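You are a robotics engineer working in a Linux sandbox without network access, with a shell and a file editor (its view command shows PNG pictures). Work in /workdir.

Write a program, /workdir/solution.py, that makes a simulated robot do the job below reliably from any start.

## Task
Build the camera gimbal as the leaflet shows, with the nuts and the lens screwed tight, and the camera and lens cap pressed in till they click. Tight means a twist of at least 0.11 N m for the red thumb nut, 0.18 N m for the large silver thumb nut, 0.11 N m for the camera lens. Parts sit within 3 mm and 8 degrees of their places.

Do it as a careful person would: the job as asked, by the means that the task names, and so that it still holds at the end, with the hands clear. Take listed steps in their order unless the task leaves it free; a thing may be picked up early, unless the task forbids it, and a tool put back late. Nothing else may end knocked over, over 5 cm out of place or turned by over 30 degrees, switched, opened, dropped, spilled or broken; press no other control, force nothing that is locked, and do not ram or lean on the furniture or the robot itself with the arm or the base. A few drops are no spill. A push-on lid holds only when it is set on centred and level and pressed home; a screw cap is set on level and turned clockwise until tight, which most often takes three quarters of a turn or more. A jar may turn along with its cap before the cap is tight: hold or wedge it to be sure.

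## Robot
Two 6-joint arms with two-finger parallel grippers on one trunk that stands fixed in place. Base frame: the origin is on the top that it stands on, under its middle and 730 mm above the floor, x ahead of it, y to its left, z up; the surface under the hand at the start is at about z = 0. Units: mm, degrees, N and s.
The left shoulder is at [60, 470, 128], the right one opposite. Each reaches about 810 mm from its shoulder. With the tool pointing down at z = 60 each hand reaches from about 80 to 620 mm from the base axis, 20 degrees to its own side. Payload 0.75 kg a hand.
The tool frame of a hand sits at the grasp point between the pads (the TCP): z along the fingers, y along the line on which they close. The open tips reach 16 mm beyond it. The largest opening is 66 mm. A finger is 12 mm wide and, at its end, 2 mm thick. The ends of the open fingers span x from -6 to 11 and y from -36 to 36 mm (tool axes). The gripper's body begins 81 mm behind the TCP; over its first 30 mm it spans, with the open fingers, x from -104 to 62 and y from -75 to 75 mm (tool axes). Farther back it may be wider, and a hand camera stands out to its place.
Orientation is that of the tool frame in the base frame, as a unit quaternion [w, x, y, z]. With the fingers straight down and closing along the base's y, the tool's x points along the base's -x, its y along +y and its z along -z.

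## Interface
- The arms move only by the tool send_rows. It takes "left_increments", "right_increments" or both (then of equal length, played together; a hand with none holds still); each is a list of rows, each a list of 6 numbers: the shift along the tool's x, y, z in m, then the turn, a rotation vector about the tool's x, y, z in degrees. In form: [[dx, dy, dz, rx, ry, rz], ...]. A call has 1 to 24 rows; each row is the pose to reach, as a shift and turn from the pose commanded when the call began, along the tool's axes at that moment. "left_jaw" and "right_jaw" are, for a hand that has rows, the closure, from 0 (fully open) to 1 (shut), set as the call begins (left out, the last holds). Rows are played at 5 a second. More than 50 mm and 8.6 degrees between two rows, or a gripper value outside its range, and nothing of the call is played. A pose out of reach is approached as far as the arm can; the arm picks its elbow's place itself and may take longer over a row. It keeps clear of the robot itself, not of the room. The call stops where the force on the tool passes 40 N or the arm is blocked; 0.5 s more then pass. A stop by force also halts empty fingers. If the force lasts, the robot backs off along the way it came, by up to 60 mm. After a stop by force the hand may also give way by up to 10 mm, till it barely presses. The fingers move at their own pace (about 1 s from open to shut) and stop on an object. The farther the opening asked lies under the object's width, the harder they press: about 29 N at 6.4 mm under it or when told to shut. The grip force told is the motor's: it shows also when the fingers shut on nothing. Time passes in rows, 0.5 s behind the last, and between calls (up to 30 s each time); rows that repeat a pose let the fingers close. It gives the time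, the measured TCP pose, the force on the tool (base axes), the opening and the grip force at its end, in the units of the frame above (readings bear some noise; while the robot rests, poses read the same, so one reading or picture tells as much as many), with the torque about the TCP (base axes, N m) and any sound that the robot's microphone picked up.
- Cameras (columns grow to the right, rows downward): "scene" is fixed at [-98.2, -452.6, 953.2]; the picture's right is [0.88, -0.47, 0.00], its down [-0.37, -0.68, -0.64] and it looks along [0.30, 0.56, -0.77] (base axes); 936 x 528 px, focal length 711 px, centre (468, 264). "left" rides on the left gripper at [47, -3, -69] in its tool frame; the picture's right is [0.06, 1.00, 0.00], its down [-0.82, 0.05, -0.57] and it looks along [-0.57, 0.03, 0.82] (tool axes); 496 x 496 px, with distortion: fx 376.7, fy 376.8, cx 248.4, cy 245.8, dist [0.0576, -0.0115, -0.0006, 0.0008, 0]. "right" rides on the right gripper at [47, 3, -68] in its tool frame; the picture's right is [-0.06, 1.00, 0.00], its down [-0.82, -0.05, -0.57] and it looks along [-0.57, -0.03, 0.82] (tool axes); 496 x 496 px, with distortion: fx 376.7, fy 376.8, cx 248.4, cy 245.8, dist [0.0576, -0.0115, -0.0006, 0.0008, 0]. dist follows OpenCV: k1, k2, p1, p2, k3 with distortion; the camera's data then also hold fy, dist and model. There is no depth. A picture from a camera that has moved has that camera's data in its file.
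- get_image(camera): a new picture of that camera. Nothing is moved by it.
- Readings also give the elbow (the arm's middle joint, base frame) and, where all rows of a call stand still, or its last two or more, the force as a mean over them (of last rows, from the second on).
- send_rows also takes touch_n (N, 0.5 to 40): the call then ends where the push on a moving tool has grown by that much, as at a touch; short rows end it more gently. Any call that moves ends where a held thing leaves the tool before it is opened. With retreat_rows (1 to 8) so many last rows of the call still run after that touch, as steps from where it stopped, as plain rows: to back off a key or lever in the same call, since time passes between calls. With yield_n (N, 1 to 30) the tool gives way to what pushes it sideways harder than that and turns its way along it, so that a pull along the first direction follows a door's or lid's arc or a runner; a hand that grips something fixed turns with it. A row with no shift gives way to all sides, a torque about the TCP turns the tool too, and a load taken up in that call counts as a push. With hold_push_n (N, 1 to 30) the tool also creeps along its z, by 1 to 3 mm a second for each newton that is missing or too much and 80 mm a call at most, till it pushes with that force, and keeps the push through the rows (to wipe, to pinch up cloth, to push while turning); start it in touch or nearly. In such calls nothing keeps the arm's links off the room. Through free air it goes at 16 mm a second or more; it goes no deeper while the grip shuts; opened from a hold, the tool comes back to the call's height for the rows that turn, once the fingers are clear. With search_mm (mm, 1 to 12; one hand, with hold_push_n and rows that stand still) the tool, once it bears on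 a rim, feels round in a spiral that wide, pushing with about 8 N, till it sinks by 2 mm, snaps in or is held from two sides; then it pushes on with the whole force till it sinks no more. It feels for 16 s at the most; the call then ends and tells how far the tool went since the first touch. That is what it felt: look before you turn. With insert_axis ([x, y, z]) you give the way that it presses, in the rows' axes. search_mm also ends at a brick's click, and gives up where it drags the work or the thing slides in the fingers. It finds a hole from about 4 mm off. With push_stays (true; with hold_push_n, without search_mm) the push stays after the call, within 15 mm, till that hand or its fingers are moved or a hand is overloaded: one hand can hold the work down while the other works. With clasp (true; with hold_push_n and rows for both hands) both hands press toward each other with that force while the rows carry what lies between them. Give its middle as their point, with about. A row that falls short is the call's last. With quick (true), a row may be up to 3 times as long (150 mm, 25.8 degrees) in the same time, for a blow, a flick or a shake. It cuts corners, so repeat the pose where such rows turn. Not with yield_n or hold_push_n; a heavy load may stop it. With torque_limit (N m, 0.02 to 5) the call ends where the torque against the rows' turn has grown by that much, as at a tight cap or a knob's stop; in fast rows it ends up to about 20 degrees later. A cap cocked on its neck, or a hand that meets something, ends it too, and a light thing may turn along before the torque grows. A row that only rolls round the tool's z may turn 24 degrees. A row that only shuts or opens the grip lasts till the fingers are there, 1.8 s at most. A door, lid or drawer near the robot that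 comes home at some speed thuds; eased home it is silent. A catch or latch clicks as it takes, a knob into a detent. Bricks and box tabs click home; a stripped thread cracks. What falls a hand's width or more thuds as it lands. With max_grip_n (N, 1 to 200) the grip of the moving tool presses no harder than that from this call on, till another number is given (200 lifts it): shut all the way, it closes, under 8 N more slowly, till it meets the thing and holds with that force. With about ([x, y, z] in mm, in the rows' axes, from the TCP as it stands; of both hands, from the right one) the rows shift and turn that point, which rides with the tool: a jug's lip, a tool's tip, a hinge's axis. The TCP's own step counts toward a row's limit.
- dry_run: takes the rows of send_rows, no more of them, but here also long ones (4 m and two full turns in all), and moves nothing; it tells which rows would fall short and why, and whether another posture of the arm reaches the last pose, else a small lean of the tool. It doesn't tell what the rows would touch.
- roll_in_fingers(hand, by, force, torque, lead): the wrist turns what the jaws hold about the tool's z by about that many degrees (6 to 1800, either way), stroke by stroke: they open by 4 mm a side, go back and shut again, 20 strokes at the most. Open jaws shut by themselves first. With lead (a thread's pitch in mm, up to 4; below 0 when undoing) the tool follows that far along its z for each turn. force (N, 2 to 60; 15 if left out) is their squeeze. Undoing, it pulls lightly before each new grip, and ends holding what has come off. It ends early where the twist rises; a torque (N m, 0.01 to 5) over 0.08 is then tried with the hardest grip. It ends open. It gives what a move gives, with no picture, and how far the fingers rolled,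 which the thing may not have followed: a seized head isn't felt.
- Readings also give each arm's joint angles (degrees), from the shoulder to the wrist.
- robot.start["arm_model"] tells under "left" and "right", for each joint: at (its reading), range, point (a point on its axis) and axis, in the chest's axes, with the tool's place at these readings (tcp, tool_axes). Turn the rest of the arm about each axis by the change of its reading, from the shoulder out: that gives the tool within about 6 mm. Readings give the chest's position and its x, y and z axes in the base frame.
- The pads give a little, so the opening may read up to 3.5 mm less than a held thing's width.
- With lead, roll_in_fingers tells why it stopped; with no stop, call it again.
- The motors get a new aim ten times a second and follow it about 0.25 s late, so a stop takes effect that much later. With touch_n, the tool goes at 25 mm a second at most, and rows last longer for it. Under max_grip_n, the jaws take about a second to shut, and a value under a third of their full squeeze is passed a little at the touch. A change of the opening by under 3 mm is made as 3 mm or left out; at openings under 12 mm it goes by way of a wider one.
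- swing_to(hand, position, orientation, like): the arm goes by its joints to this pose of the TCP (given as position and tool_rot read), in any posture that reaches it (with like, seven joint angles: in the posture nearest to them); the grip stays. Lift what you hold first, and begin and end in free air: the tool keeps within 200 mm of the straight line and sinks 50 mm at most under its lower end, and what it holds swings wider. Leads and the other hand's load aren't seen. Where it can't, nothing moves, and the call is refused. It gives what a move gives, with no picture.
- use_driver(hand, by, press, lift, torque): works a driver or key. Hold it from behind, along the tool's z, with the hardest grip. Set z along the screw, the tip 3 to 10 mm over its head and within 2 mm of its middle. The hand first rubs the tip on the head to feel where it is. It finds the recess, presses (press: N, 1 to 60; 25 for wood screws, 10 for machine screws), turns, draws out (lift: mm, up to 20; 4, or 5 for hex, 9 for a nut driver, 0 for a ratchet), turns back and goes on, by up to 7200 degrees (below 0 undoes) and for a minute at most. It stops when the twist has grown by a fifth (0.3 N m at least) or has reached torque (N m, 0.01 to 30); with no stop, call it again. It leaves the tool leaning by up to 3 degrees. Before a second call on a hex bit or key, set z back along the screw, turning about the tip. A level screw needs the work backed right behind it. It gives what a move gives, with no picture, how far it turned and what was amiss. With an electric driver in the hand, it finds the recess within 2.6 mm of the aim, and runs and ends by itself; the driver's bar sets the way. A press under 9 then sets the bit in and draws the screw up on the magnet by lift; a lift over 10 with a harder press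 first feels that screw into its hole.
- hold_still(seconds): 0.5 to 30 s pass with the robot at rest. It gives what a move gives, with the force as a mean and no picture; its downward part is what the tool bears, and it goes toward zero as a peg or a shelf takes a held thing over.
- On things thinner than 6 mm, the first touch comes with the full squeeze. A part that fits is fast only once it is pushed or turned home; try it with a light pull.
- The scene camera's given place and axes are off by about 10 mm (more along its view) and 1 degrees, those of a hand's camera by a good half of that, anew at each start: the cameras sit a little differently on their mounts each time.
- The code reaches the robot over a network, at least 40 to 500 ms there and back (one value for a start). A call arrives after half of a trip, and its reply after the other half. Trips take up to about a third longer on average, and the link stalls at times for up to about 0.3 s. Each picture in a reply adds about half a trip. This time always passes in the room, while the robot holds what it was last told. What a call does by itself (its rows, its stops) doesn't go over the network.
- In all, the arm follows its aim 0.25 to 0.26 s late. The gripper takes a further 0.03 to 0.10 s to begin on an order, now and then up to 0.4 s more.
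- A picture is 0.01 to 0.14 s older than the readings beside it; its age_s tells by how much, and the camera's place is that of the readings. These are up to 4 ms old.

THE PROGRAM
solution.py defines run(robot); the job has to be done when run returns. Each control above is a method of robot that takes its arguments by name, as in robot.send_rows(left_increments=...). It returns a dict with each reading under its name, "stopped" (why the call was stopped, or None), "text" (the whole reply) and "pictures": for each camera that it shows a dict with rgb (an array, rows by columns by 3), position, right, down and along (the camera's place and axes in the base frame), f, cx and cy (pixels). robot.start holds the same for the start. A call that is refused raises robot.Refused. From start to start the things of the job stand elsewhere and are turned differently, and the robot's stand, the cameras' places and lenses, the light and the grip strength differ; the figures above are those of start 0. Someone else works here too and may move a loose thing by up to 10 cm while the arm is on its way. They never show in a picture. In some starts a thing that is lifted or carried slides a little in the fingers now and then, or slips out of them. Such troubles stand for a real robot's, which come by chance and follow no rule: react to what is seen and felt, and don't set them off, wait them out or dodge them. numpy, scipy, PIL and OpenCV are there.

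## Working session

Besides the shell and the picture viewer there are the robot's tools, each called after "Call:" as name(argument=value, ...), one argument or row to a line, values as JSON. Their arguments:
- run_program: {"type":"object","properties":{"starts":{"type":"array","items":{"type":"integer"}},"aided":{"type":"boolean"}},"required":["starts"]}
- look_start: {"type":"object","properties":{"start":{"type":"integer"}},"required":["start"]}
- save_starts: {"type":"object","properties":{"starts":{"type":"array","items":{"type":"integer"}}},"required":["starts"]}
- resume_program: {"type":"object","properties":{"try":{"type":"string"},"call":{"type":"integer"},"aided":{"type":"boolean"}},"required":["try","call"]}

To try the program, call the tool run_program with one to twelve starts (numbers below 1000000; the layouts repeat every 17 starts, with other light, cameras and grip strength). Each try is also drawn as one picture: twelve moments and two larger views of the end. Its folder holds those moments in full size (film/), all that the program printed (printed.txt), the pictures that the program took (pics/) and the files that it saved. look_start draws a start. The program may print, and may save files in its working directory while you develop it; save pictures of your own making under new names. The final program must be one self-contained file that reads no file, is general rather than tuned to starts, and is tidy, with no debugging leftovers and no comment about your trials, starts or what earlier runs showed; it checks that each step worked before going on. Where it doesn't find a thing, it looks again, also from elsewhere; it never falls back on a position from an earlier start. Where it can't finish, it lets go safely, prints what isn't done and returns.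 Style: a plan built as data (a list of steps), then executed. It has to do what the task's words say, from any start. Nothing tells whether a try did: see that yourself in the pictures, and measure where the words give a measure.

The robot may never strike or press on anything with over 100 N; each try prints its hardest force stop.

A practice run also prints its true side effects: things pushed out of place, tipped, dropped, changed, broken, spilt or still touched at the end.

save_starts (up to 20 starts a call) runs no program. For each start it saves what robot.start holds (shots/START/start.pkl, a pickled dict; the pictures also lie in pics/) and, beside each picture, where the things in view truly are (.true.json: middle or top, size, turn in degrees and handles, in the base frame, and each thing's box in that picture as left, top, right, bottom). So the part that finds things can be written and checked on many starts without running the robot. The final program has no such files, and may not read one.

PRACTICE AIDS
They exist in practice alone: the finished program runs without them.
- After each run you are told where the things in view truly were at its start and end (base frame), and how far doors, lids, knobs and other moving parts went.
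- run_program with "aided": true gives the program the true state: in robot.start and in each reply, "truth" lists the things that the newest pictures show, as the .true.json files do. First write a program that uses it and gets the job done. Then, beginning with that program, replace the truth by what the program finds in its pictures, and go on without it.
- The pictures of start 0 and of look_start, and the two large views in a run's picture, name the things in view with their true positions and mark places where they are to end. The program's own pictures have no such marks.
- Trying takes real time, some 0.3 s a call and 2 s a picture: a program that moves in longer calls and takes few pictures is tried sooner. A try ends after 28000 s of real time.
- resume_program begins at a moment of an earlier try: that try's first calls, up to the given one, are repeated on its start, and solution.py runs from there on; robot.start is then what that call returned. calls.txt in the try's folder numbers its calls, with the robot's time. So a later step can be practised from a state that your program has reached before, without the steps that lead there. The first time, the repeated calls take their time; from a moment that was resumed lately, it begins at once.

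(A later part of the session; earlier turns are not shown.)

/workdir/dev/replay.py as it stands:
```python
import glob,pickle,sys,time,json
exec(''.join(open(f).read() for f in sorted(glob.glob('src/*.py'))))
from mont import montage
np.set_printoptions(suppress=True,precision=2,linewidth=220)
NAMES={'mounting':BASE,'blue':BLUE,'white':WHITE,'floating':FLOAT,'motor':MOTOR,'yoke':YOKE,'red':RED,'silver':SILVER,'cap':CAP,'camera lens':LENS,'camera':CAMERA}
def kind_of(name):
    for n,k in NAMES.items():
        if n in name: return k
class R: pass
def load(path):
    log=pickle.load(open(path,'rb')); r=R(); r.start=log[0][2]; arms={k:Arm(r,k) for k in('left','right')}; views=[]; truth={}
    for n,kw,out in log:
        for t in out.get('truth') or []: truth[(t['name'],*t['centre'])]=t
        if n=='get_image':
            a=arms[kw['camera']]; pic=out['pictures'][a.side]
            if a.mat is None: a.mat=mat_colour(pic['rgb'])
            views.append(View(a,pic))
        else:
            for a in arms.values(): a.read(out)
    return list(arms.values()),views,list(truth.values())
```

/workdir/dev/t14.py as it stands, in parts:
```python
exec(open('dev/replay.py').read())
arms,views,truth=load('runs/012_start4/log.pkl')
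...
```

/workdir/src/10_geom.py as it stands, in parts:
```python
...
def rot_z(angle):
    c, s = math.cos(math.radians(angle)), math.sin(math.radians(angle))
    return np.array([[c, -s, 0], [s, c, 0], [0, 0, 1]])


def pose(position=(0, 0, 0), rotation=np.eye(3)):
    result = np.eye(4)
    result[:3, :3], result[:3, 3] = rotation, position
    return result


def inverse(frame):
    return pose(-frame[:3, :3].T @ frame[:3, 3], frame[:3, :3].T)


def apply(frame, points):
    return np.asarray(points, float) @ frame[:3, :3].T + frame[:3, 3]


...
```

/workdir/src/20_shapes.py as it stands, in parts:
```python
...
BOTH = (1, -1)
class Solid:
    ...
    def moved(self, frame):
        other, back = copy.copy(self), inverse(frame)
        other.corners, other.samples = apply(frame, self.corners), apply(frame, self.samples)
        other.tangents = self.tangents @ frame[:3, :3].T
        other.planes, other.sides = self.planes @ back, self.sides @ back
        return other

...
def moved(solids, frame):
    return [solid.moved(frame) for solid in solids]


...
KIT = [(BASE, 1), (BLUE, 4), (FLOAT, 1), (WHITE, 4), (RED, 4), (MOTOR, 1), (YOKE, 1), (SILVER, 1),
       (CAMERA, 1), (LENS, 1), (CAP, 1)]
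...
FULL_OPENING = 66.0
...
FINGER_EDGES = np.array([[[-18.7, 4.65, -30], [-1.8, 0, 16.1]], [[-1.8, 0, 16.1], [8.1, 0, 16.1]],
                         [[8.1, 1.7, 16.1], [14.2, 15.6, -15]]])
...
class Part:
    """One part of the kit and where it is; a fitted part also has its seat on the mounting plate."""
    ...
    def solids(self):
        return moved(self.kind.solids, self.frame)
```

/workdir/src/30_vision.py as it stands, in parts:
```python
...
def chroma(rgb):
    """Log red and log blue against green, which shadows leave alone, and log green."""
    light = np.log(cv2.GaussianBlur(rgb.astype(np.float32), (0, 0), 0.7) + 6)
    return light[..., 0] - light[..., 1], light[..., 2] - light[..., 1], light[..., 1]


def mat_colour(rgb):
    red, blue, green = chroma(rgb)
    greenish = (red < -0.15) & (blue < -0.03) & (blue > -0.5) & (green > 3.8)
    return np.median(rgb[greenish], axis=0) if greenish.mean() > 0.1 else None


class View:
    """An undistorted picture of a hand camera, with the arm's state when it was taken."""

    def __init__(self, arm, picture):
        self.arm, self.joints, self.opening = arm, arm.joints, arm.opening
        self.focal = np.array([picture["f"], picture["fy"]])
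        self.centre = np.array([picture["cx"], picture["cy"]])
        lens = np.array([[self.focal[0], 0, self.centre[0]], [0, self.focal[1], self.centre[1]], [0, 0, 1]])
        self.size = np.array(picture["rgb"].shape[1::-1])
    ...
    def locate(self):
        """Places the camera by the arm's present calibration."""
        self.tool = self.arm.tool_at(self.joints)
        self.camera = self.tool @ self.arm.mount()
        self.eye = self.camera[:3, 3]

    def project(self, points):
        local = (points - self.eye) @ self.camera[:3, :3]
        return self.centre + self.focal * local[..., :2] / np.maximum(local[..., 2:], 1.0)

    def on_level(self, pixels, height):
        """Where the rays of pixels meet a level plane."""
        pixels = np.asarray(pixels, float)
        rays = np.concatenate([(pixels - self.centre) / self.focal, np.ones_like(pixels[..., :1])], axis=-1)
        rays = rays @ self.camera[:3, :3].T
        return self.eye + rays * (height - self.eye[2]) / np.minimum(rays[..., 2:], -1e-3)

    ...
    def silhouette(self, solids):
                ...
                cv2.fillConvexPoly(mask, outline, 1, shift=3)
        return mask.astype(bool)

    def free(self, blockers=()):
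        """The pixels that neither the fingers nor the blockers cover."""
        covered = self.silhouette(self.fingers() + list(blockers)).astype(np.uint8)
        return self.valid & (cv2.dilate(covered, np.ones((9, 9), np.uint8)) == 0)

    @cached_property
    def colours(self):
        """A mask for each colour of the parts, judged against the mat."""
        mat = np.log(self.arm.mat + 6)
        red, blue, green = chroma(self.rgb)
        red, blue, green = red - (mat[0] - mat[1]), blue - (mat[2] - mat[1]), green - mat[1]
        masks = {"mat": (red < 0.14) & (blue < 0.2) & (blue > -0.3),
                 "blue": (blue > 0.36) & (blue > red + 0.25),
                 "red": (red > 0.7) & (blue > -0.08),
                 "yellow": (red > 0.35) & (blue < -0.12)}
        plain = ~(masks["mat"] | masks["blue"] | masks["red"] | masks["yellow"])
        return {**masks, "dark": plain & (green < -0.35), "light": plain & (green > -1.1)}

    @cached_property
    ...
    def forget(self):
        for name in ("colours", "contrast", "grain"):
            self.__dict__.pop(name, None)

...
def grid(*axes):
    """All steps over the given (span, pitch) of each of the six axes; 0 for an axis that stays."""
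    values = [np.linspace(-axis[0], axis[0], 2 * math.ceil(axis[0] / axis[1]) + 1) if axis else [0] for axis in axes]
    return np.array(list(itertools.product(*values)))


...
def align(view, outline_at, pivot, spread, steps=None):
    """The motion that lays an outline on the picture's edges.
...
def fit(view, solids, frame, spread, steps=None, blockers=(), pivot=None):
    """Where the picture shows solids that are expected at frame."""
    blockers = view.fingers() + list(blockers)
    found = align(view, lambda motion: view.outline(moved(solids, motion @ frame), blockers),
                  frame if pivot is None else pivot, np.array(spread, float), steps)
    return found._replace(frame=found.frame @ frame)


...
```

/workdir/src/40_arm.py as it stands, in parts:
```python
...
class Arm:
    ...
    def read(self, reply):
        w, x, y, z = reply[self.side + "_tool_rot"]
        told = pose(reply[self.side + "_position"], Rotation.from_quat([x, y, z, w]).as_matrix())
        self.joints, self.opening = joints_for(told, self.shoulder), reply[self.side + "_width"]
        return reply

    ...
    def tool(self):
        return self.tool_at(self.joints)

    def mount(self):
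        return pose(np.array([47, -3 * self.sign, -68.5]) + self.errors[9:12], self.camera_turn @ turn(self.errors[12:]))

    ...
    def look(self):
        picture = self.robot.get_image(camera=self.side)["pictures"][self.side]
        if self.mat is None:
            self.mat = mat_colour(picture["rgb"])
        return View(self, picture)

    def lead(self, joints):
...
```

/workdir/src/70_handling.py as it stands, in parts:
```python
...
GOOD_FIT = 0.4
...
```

View /workdir/view/a.png

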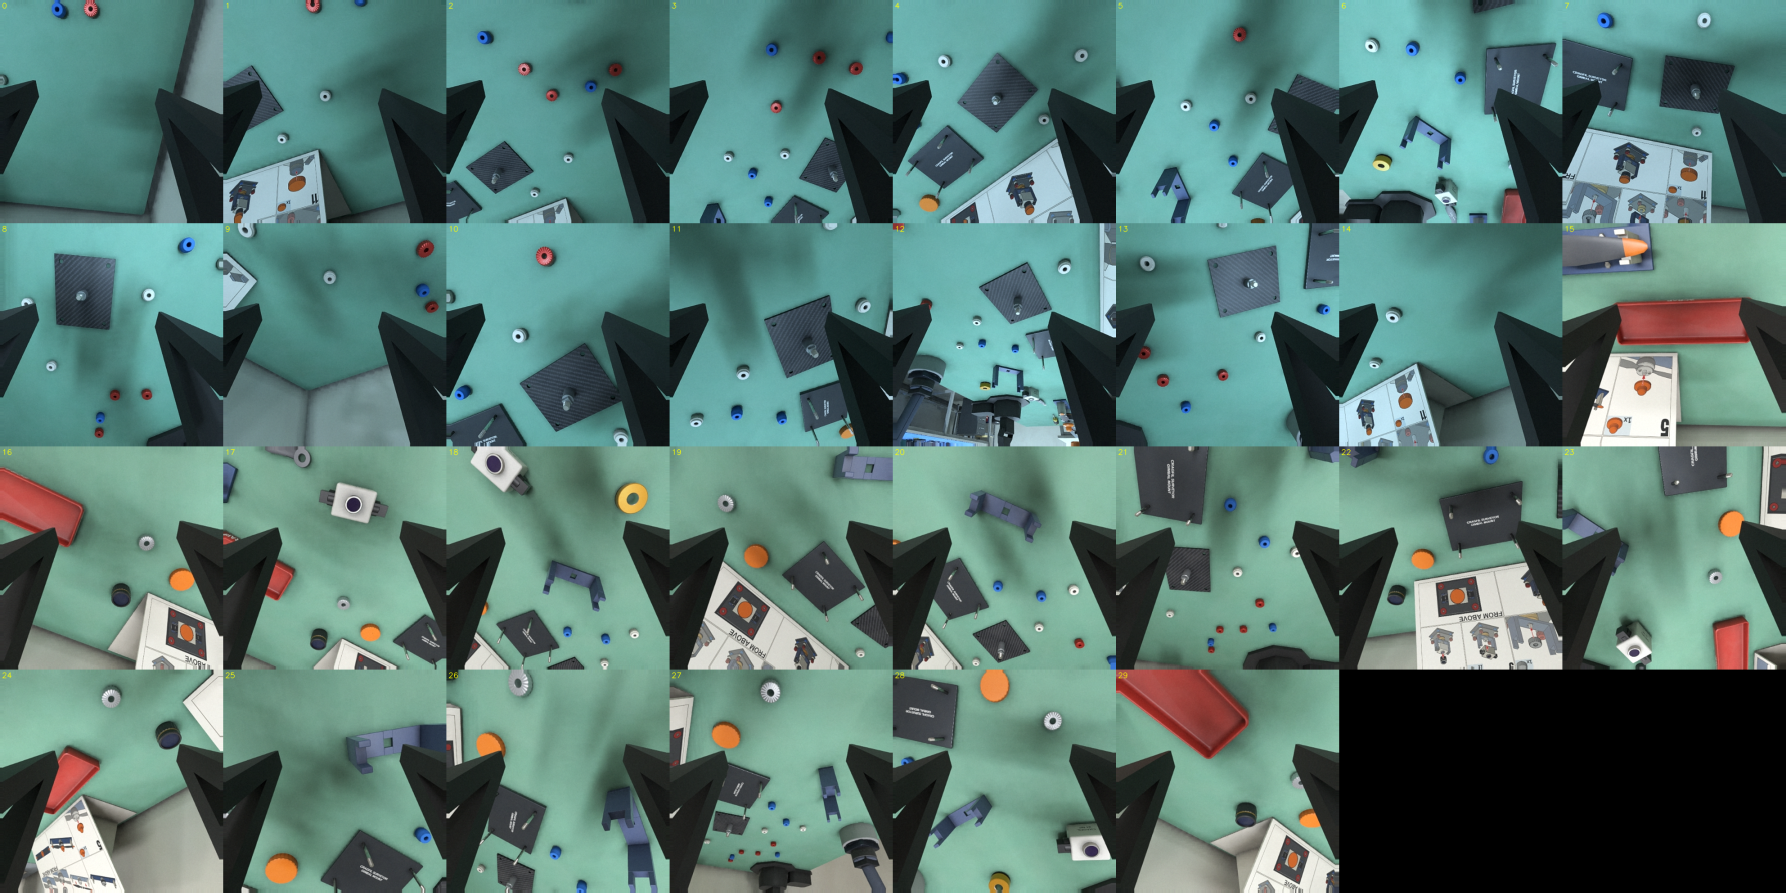

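```bash
cd /workdir && python3 - <<'EOF'
s=open('src/30_vision.py').read()
a=s.index('def mat_colour'); b=s.index('class View')
s=s[:a]+'''def mat_colour(pictures):
    """The commonest hue among the well-lit pixels."""
    rgb = np.concatenate([picture[::4, ::4] for picture in pictures])
    red, blue, green = chroma(rgb)
    lit = green > np.percentile(green, 40)
    counts, reds, blues = np.histogram2d(red[lit], blue[lit], bins=50, range=[[-1.5, 0.5], [-1, 1]])
    i, j = np.unravel_index(cv2.GaussianBlur(counts, (0, 0), 1.0).argmax(), counts.shape)
    return np.median(rgb[lit & (abs(red - reds[i] - 0.02) < 0.12) & (abs(blue - blues[j] - 0.02) < 0.12)], axis=0)


'''+s[b:]
a=s.index('        masks = {"mat"'); b=s.index('    @cached_property\n    def contrast')
s=s[:a]+'''        masks = {"mat": (red < 0.14) & (blue < 0.2) & (blue > -0.3),
                 "blue": (blue > 0.36) & (blue > red + 0.12),
                 "red": (red > 0.75) & (blue > -0.2),
                 "yellow": (red > 0.35) & (blue < -0.2)}
        return {**masks, "grey": ~(masks["mat"] | masks["blue"] | masks["red"] | masks["yellow"])}

'''+s[b:]
s=s.replace('''        red, blue, green = chroma(self.rgb)
        red, blue, green = red - (mat[0] - mat[1]), blue - (mat[2] - mat[1]), green - mat[1]
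''','''        red, blue, _ = chroma(self.rgb)
        red, blue = red - (mat[0] - mat[1]), blue - (mat[2] - mat[1])
''')
open('src/30_vision.py','w').write(s)
s=open('src/20_shapes.py').read().replace('"dark"','"grey"').replace('"light"','"grey"'); open('src/20_shapes.py','w').write(s)
s=open('src/40_arm.py').read().replace('''        picture = self.robot.get_image(camera=self.side)["pictures"][self.side]
        if self.mat is None:
            self.mat = mat_colour(picture["rgb"])
        return View(self, picture)
''','''        return View(self, self.robot.get_image(camera=self.side)["pictures"][self.side])
'''); open('src/40_arm.py','w').write(s)
s=open('dev/replay.py').read().replace("            if a.mat is None: a.mat=mat_colour(pic['rgb'])\n","").replace("    return list(arms","    for a in arms.values(): a.mat=mat_colour([v.rgb for v in views if v.arm is a])\n    return list(arms"); open('dev/replay.py','w').write(s)
EOF
cat >> src/60_survey.py <<'EOF'


def finger_corners():
    return np.concatenate([(FINGER_EDGES + [0, FULL_OPENING / 2, 0]) * [1, side, 1] for side in BOTH])


def finger_pixels(views):
    """Where the open fingers' corners lie in an arm's pictures, from the median of them."""
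    view = copy.copy(views[0])
    view.rgb = np.median([other.rgb for other in views], axis=0).astype(np.uint8)
    view.forget()
    corners = finger_corners()
    lines = [np.linspace(a, b, int(np.linalg.norm(b - a) / 1.5) + 2)[1:-1] for a, b in corners]
    points = apply(view.tool, np.concatenate(lines))
    tangents = np.concatenate([np.gradient(line, axis=0) for line in lines]) @ view.tool[:3, :3].T
    found = align(view, lambda motion: (apply(motion, points), tangents @ motion[:3, :3].T), view.tool @ view.arm.mount(),
                  np.array([8, 8, 8, 0.6, 0.6, 0.6]), grid((14, 0.9), (14, 0.9), (14, 2), 0, 0, 0))
    view.arm.errors[9:12] = (inverse(found.frame @ view.tool) @ view.camera)[:3, 3] - view.arm.mount()[:3, 3]
    return view.project(apply(found.frame @ view.tool, corners))


Sighting = namedtuple("Sighting", "kind frame quality view")


def blobs(view, colour, free):
    """Patches of one colour, with their holes filled."""
    mask = cv2.morphologyEx((view.colours[colour] & free).astype(np.uint8), cv2.MORPH_OPEN, np.ones((3, 3), np.uint8))
    for contour in cv2.findContours(mask, cv2.RETR_EXTERNAL, cv2.CHAIN_APPROX_SIMPLE)[0]:
        if cv2.contourArea(contour) > 90:
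            yield cv2.drawContours(np.zeros_like(mask), [contour], 0, 1, -1).astype(bool)


def centroid(mask):
    moments = cv2.moments(mask.astype(np.uint8))
    return np.array([moments["m10"], moments["m01"]]) / max(moments["m00"], 1)


def overlay(view, kind, blob, free):
    """The standing pose in which a part covers a blob best, or None if it is no match."""
    level = np.concatenate([solid.samples[:, 2] for solid in kind.solids]).mean() * 0.6
    middle = view.on_level(centroid(blob), level)
    distance = np.linalg.norm(middle - view.eye)
    if distance > 480 or not 0.2 < blob.sum() / (np.pi * (kind.radius * view.focal[0] / distance)**2) < 3.2:
        return None
    rated = []
    for yaw in np.arange(0, kind.period or 1, 12):
        frame = pose(middle * [1, 1, 0], rot_z(yaw))
        for _ in range(2):
            shown = view.silhouette(moved(kind.solids, frame)) & free
            frame = pose(middle - view.on_level(centroid(shown), level)) @ frame if shown.any() else frame
        shown = view.silhouette(moved(kind.solids, frame)) & free
        rated.append(((shown & blob).sum() / (shown | blob).sum(), frame))
    overlap, frame = max(rated, key=lambda entry: entry[0])
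    return frame if overlap > 0.6 else None


def looks_right(view, part, free):
    """Whether a part is in view, shows its colour, and stands against the mat."""
    whole = view.silhouette(part.solids()).astype(np.uint8)
    rim = cv2.dilate(whole, np.ones((11, 11), np.uint8)) > cv2.dilate(whole, np.ones((7, 7), np.uint8))
    shown, rim = whole.astype(bool) & free, rim & free
    return (shown.sum() > 0.8 * whole.sum() and rim.sum() > 20 and view.colours["mat"][rim].mean() > 0.55
            and view.colours[part.kind.colour][shown].mean() > 0.5)


def sightings(view, kinds, unsure=0.0, blockers=()):
    """The standing parts of these kinds that a view shows; unsure is the doubt in its height."""
    found, free = [], view.free(blockers)
    for colour in {kind.colour for kind in kinds}:
        for blob in blobs(view, colour, free):
            rivals = []
            for kind in kinds:
                frame = overlay(view, kind, blob, free) if kind.colour == colour else None
                if frame is not None:
                    pitch, turned = np.linalg.norm(frame[:3, 3] - view.eye) / 150, kind.period > 0
                    steps = grid((3 * pitch, pitch), (3 * pitch, pitch), 0, 0, 0, (9, 1.5) if turned else 0)
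                    best = fit(view, kind.solids, frame, (20, 20, unsure, 0, 0, 20 * turned), steps, blockers)
                    if best.quality > GOOD_FIT and looks_right(view, Part(kind, best.frame), free):
                        rivals.append(Sighting(kind, best.frame, best.quality, view))
            found += sorted(rivals, key=lambda sighting: sighting.quality)[-1:]
    view.forget()
    return found


ERROR_SIZES = np.array([1.3, 0.5, 0.5, 3, 3, 3, 8, 5, 3, 8, 8, 8, 0.6, 0.6, 0.6])


def calibrate(arms, views, seen, fingertips, tolerances):
    """Finds the errors with which all sightings of a round part fall on one place.

    Sightings of a kind count as the same part while they are about a tolerance apart.
    """
    seen = [sighting for sighting in seen if not sighting.kind.period]
    pixels = [s.view.project(Part(s.kind, s.frame).middle) for s in seen]
    pairs = np.array([(i, j) for (i, a), (j, b) in itertools.combinations(enumerate(seen), 2)
                      if a.kind is b.kind and a.view is not b.view]).reshape(-1, 2).T
    firsts = [next(view for view in views if view.arm is arm) for arm in arms]

    def measure(errors):
        for arm, own in zip(arms, errors.reshape(len(arms), -1)):
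            arm.errors = own.copy()
        for view in views:
            view.locate()
        places = np.array([s.view.on_level(pixel, s.kind.height / 2) for s, pixel in zip(seen, pixels)])
        tips = [view.project(apply(view.tool, finger_corners())) - tip for view, tip in zip(firsts, fingertips)]
        return places, np.r_[(places[pairs[0]] - places[pairs[1]])[:, :2].ravel(), np.ravel(tips)]

    errors, prior = np.concatenate([arm.errors for arm in arms]), 1 / np.tile(ERROR_SIZES, len(arms))**2
    for tolerance in tolerances:
        places, misses = measure(errors)
        slopes = np.array([measure(errors + 0.01 * unit)[1] - misses for unit in np.eye(len(errors))]) / 0.01
        rays = places - [s.view.eye for s in seen]
        blur = ((rays**2).sum(axis=1) / rays[:, 2] / 1200)**2
        doubt = blur[pairs[0]] + blur[pairs[1]] + tolerance**2 / 4
        weights = np.exp(-(misses[:2 * len(doubt)].reshape(-1, 2)**2).sum(axis=1) / (10 * doubt))
        partners = np.bincount(pairs.ravel(), np.tile(weights, 2), len(seen)) + 1
        weights = np.repeat(4 * weights / (partners[pairs[0]] + partners[pairs[1]]) / doubt, 2)
        weights = np.r_[weights, np.full(len(misses) - len(weights), 5.0)]
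        errors = errors - np.linalg.solve(slopes * weights @ slopes.T + np.diag(prior), slopes * weights @ misses + prior * errors)
    measure(errors)
EOF
sed -i '/^GOOD_FIT = 0.4/d' src/70_handling.py; sed -i 's/^Fit = namedtuple.*/&\nGOOD_FIT = 0.4/' src/30_vision.py
cat > dev/t15.py <<'EOF'
exec(open('dev/replay.py').read())
for s in sys.argv[1:]:
    arms,views,truth=load(f'runs/012_start{s}/log.pkl'); t0=time.time()
    tips=[finger_pixels([v for v in views if v.arm is a]) for a in arms]
    for v in views: v.locate()
    ROUND=[k for k,_ in KIT if not k.period]; t1=time.time()
    seen=[x for v in views for x in sightings(v,ROUND,10)]; t2=time.time(); n1=len(seen)
    calibrate(arms,views,seen,tips,np.geomspace(30,1,14)); t3=time.time(); e1=[a.errors.copy() for a in arms]
    seen=[x for v in views for x in sightings(v,[k for k,_ in KIT])]; t4=time.time()
    calibrate(arms,views,seen,tips,(1,.5,.3))
    print(s,n1,len(seen),np.diff([t0,t1,t2,t3,t4]),[a.mat for a in arms])
    for a,e in zip(arms,e1): print('  ',a.errors,abs(a.errors-e).max().round(2))
    pickle.dump([a.errors for a in arms],open(f'dev/cal{s}.pkl','wb'))
    C=[]
    for x in seen:
        for c in C:
            if np.linalg.norm(c[0].frame[:2,3]-x.frame[:2,3])<8 and c[0].kind is x.kind: c.append(x); break
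        else: C.append([x])
    out=[]
    for c in sorted(C,key=lambda c:c[0].kind.name):
        P=np.array([x.frame[:2,3] for x in c]); T=[np.array(t['centre'][:2]) for t in truth if kind_of(t['name']) is c[0].kind]
        d=min([np.median(P,0)-t for t in T],key=np.linalg.norm) if T else np.median(P,0)
        out.append(f"{c[0].kind.name[:6]} n{len(c)} q{np.mean([x.quality for x in c]):.2f} sd{P.std(0).max():.1f} {d.round(1).tolist()}")
    print('  ',len(C),'; '.join(out))
EOF
python3 dev/t15.py 0 4
```

```text
0 116 135 [ 2.49  8.21  2.43 22.54] [array([ 99., 138., 117.]), array([105., 144., 120.])]
   [-0.51  0.51 -0.05  1.04 -0.14 -0.5   0.68 -0.94  2.63  5.42  4.97 -1.9  -0.29  0.48 -0.26] 0.26
   [ 0.81  0.16 -0.28 -2.48 -0.01  0.6  -0.68  0.94 -1.54  0.1   1.66  1.92 -0.03 -0.36 -0.03] 0.31
   21 blue d n9 q0.80 sd0.3 [-0.3, -0.5]; blue d n14 q0.81 sd0.3 [-0.6, -0.5]; blue d n10 q0.80 sd0.5 [-1.1, -1.3]; blue d n15 q0.84 sd0.4 [-0.7, -0.7]; camera n5 q0.74 sd0.5 [460.6, -90.3]; floati n5 q0.67 sd0.2 [0.1, -1.3]; lens n1 q0.41 sd0.0 [475.8, -89.9]; lens c n7 q0.96 sd0.3 [436.4, -244.3]; mounti n10 q0.69 sd0.7 [0.1, -1.0]; mounti n1 q0.52 sd0.0 [315.6, -20.7]; mounti n1 q0.42 sd0.0 [316.2, -319.1]; pan mo n3 q0.93 sd0.5 [-1.9, -0.8]; red th n4 q0.79 sd1.1 [-0.3, -1.9]; red th n5 q0.86 sd0.3 [0.4, -0.5]; red th n10 q0.82 sd0.5 [-1.1, -1.1]; red th n10 q0.84 sd0.5 [-0.9, -0.4]; silver n1 q0.63 sd0.0 [257.4, -390.4]; white  n7 q0.84 sd0.2 [0.2, -1.5]; white  n4 q0.81 sd0.2 [1.0, -0.7]; white  n12 q0.80 sd0.4 [-0.2, -0.3]; white  n1 q0.79 sd0.0 [-1.2, 0.5]
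4 103 136 [ 1.96  7.1   2.83 28.83] [array([ 96., 161., 158.]), array([123., 171., 150.])]
   [ 0.98  0.09 -0.46 -2.93  1.52 -0.24  4.07  0.22  0.07  2.47  6.57  1.85 -0.04  0.78 -0.43] 0.63
   [ 0.78  0.16  0.19 -2.59 -1.9   0.93 -4.07 -0.22  1.46 -1.92 -2.72  0.87  0.32 -0.2  -0.32] 0.27
   24 blue d n4 q0.87 sd0.3 [1.8, -1.6]; blue d n3 q0.90 sd0.3 [1.6, -1.8]; blue d n15 q0.83 sd0.3 [1.3, -2.0]; blue d n9 q0.84 sd0.4 [1.2, -1.8]; camera n4 q0.76 sd0.5 [221.9, -348.7]; floati n11 q0.68 sd0.7 [1.9, -2.3]; floati n1 q0.52 sd0.0 [195.5, -295.7]; lens c n8 q0.97 sd0.3 [431.9, -157.4]; lens c n1 q0.98 sd0.0 [74.3, -219.8]; mounti n1 q0.61 sd0.0 [164.3, 194.4]; mounti n14 q0.73 sd0.7 [1.2, -1.8]; mounti n1 q0.69 sd0.0 [9.9, 10.8]; mounti n1 q0.54 sd0.0 [-86.6, -552.2]; mounti n1 q0.56 sd0.0 [158.9, -104.4]; pan mo n2 q0.93 sd0.6 [0.6, -1.4]; red th n4 q0.84 sd0.3 [1.0, -1.5]; red th n4 q0.86 sd0.2 [1.3, -1.8]; red th n4 q0.88 sd0.2 [1.2, -2.3]; red th n6 q0.85 sd0.4 [1.1, -2.0]; silver n8 q0.84 sd0.2 [395.8, -252.0]; white  n8 q0.80 sd0.3 [1.6, -2.7]; white  n8 q0.80 sd0.4 [2.1, -1.8]; white  n7 q0.76 sd0.6 [1.4, -2.0]; white  n11 q0.82 sd0.3 [1.5, -2.4]
```

```bash
cd /workdir; ls -la src dev; wc -l src/*.py; cat dev/mk.sh
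```

```text
dev:
total 34528
drwxr-xr-x  2 agent agent     4096 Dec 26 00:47 .
drwxr-xr-x 10 agent agent     4096 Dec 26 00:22 ..
-rw-r--r--  1 agent agent   107673 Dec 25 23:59 ba0.pkl
-rw-r--r--  1 agent agent   101553 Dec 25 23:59 ba10.pkl
-rw-r--r--  1 agent agent   104468 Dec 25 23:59 ba6.pkl
-rw-r--r--  1 agent agent     1936 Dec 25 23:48 base.py
-rw-r--r--  1 agent agent      422 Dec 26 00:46 cal0.pkl
-rw-r--r--  1 agent agent      422 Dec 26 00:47 cal4.pkl
-rw-r--r--  1 agent agent     3642 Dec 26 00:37 dbg.py
-rw-r--r--  1 agent agent      701 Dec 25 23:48 e1.py
-rw-r--r--  1 agent agent     1761 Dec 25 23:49 e2.py
-rw-r--r--  1 agent agent     1397 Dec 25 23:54 e3.py
-rw-r--r--  1 agent agent     1853 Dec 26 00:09 e4.py
-rw-r--r--  1 agent agent     1018 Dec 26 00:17 e5.py
-rw-r--r--  1 agent agent     1701 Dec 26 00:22 e6.py
-rw-r--r--  1 agent agent     1279 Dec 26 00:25 e7.py
-rw-r--r--  1 agent agent      665 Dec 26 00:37 e8.py
-rw-r--r--  1 agent agent      337 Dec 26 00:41 e9.py
-rw-r--r--  1 agent agent   113788 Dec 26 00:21 lag.pkl
-rw-r--r--  1 agent agent     2141 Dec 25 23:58 lib0.py
-rwxr-xr-x  1 agent agent      166 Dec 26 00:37 mk.sh
-rw-r--r--  1 agent agent      588 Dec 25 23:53 mont.py
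-rw-r--r--  1 agent agent     1363 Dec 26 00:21 plot.py
-rw-r--r--  1 agent agent      374 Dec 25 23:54 rec.py
-rw-r--r--  1 agent agent      388 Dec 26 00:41 rec2.py
-rw-r--r--  1 agent agent     1019 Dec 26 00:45 replay.py
-rw-r--r--  1 agent agent      463 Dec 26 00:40 show.py
-rw-r--r--  1 agent agent      706 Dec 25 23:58 t1.py
-rw-r--r--  1 agent agent     1141 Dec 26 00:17 t10.py
-rw-r--r--  1 agent agent     1859 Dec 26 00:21 t11.py
-rw-r--r--  1 agent agent      732 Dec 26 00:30 t12.py
-rw-r--r--  1 agent agent     1663 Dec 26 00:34 t13.py
-rw-r--r--  1 agent agent      268 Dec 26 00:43 t14.py
-rw-r--r--  1 agent agent     1491 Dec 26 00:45 t15.py
-rw-r--r--  1 agent agent      857 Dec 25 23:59 t2.py
-rw-r--r--  1 agent agent     2291 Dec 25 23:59 t3.py
-rw-r--r--  1 agent agent     1360 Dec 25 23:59 t4.py
-rw-r--r--  1 agent agent      261 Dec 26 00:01 t4g.py
-rw-r--r--  1 agent agent     1479 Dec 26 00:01 t5.py
-rw-r--r--  1 agent agent     3363 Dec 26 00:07 t6.py
-rw-r--r--  1 agent agent     2574 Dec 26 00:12 t7.py
-rw-r--r--  1 agent agent     4687 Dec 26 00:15 t8.py
-rw-r--r--  1 agent agent     1054 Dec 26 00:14 t9.py
-rw-r--r--  1 agent agent 34745415 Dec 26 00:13 views0.pkl
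-rw-r--r--  1 agent agent     3681 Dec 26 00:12 vis0.py
-rw-r--r--  1 agent agent     3477 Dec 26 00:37 x0.py
-rw-r--r--  1 agent agent     3243 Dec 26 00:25 xarm.py

src:
total 60
drwxr-xr-x  2 agent agent  4096 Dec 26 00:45 .
drwxr-xr-x 10 agent agent  4096 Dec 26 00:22 ..
-rw-r--r--  1 agent agent   361 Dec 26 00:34 00_head.py
-rw-r--r--  1 agent agent  3295 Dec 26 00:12 10_geom.py
-rw-r--r--  1 agent agent  7237 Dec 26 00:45 20_shapes.py
-rw-r--r--  1 agent agent 11504 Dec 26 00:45 30_vision.py
-rw-r--r--  1 agent agent  7646 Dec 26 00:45 40_arm.py
-rw-r--r--  1 agent agent  3745 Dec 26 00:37 50_bench.py
-rw-r--r--  1 agent agent  7807 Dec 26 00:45 60_survey.py
-rw-r--r--  1 agent agent  3964 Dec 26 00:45 70_handling.py
   15 src/00_head.py
  106 src/10_geom.py
  148 src/20_shapes.py
  211 src/30_vision.py
  157 src/40_arm.py
   83 src/50_bench.py
  145 src/60_survey.py
   92 src/70_handling.py
  957 total
#!/bin/bash
# usage: dev/mk.sh extra dev files...   (no arguments: the final program)
cd /workdir; cat src/*.py "$@" > solution.py; python3 -m py_compile solution.py
```

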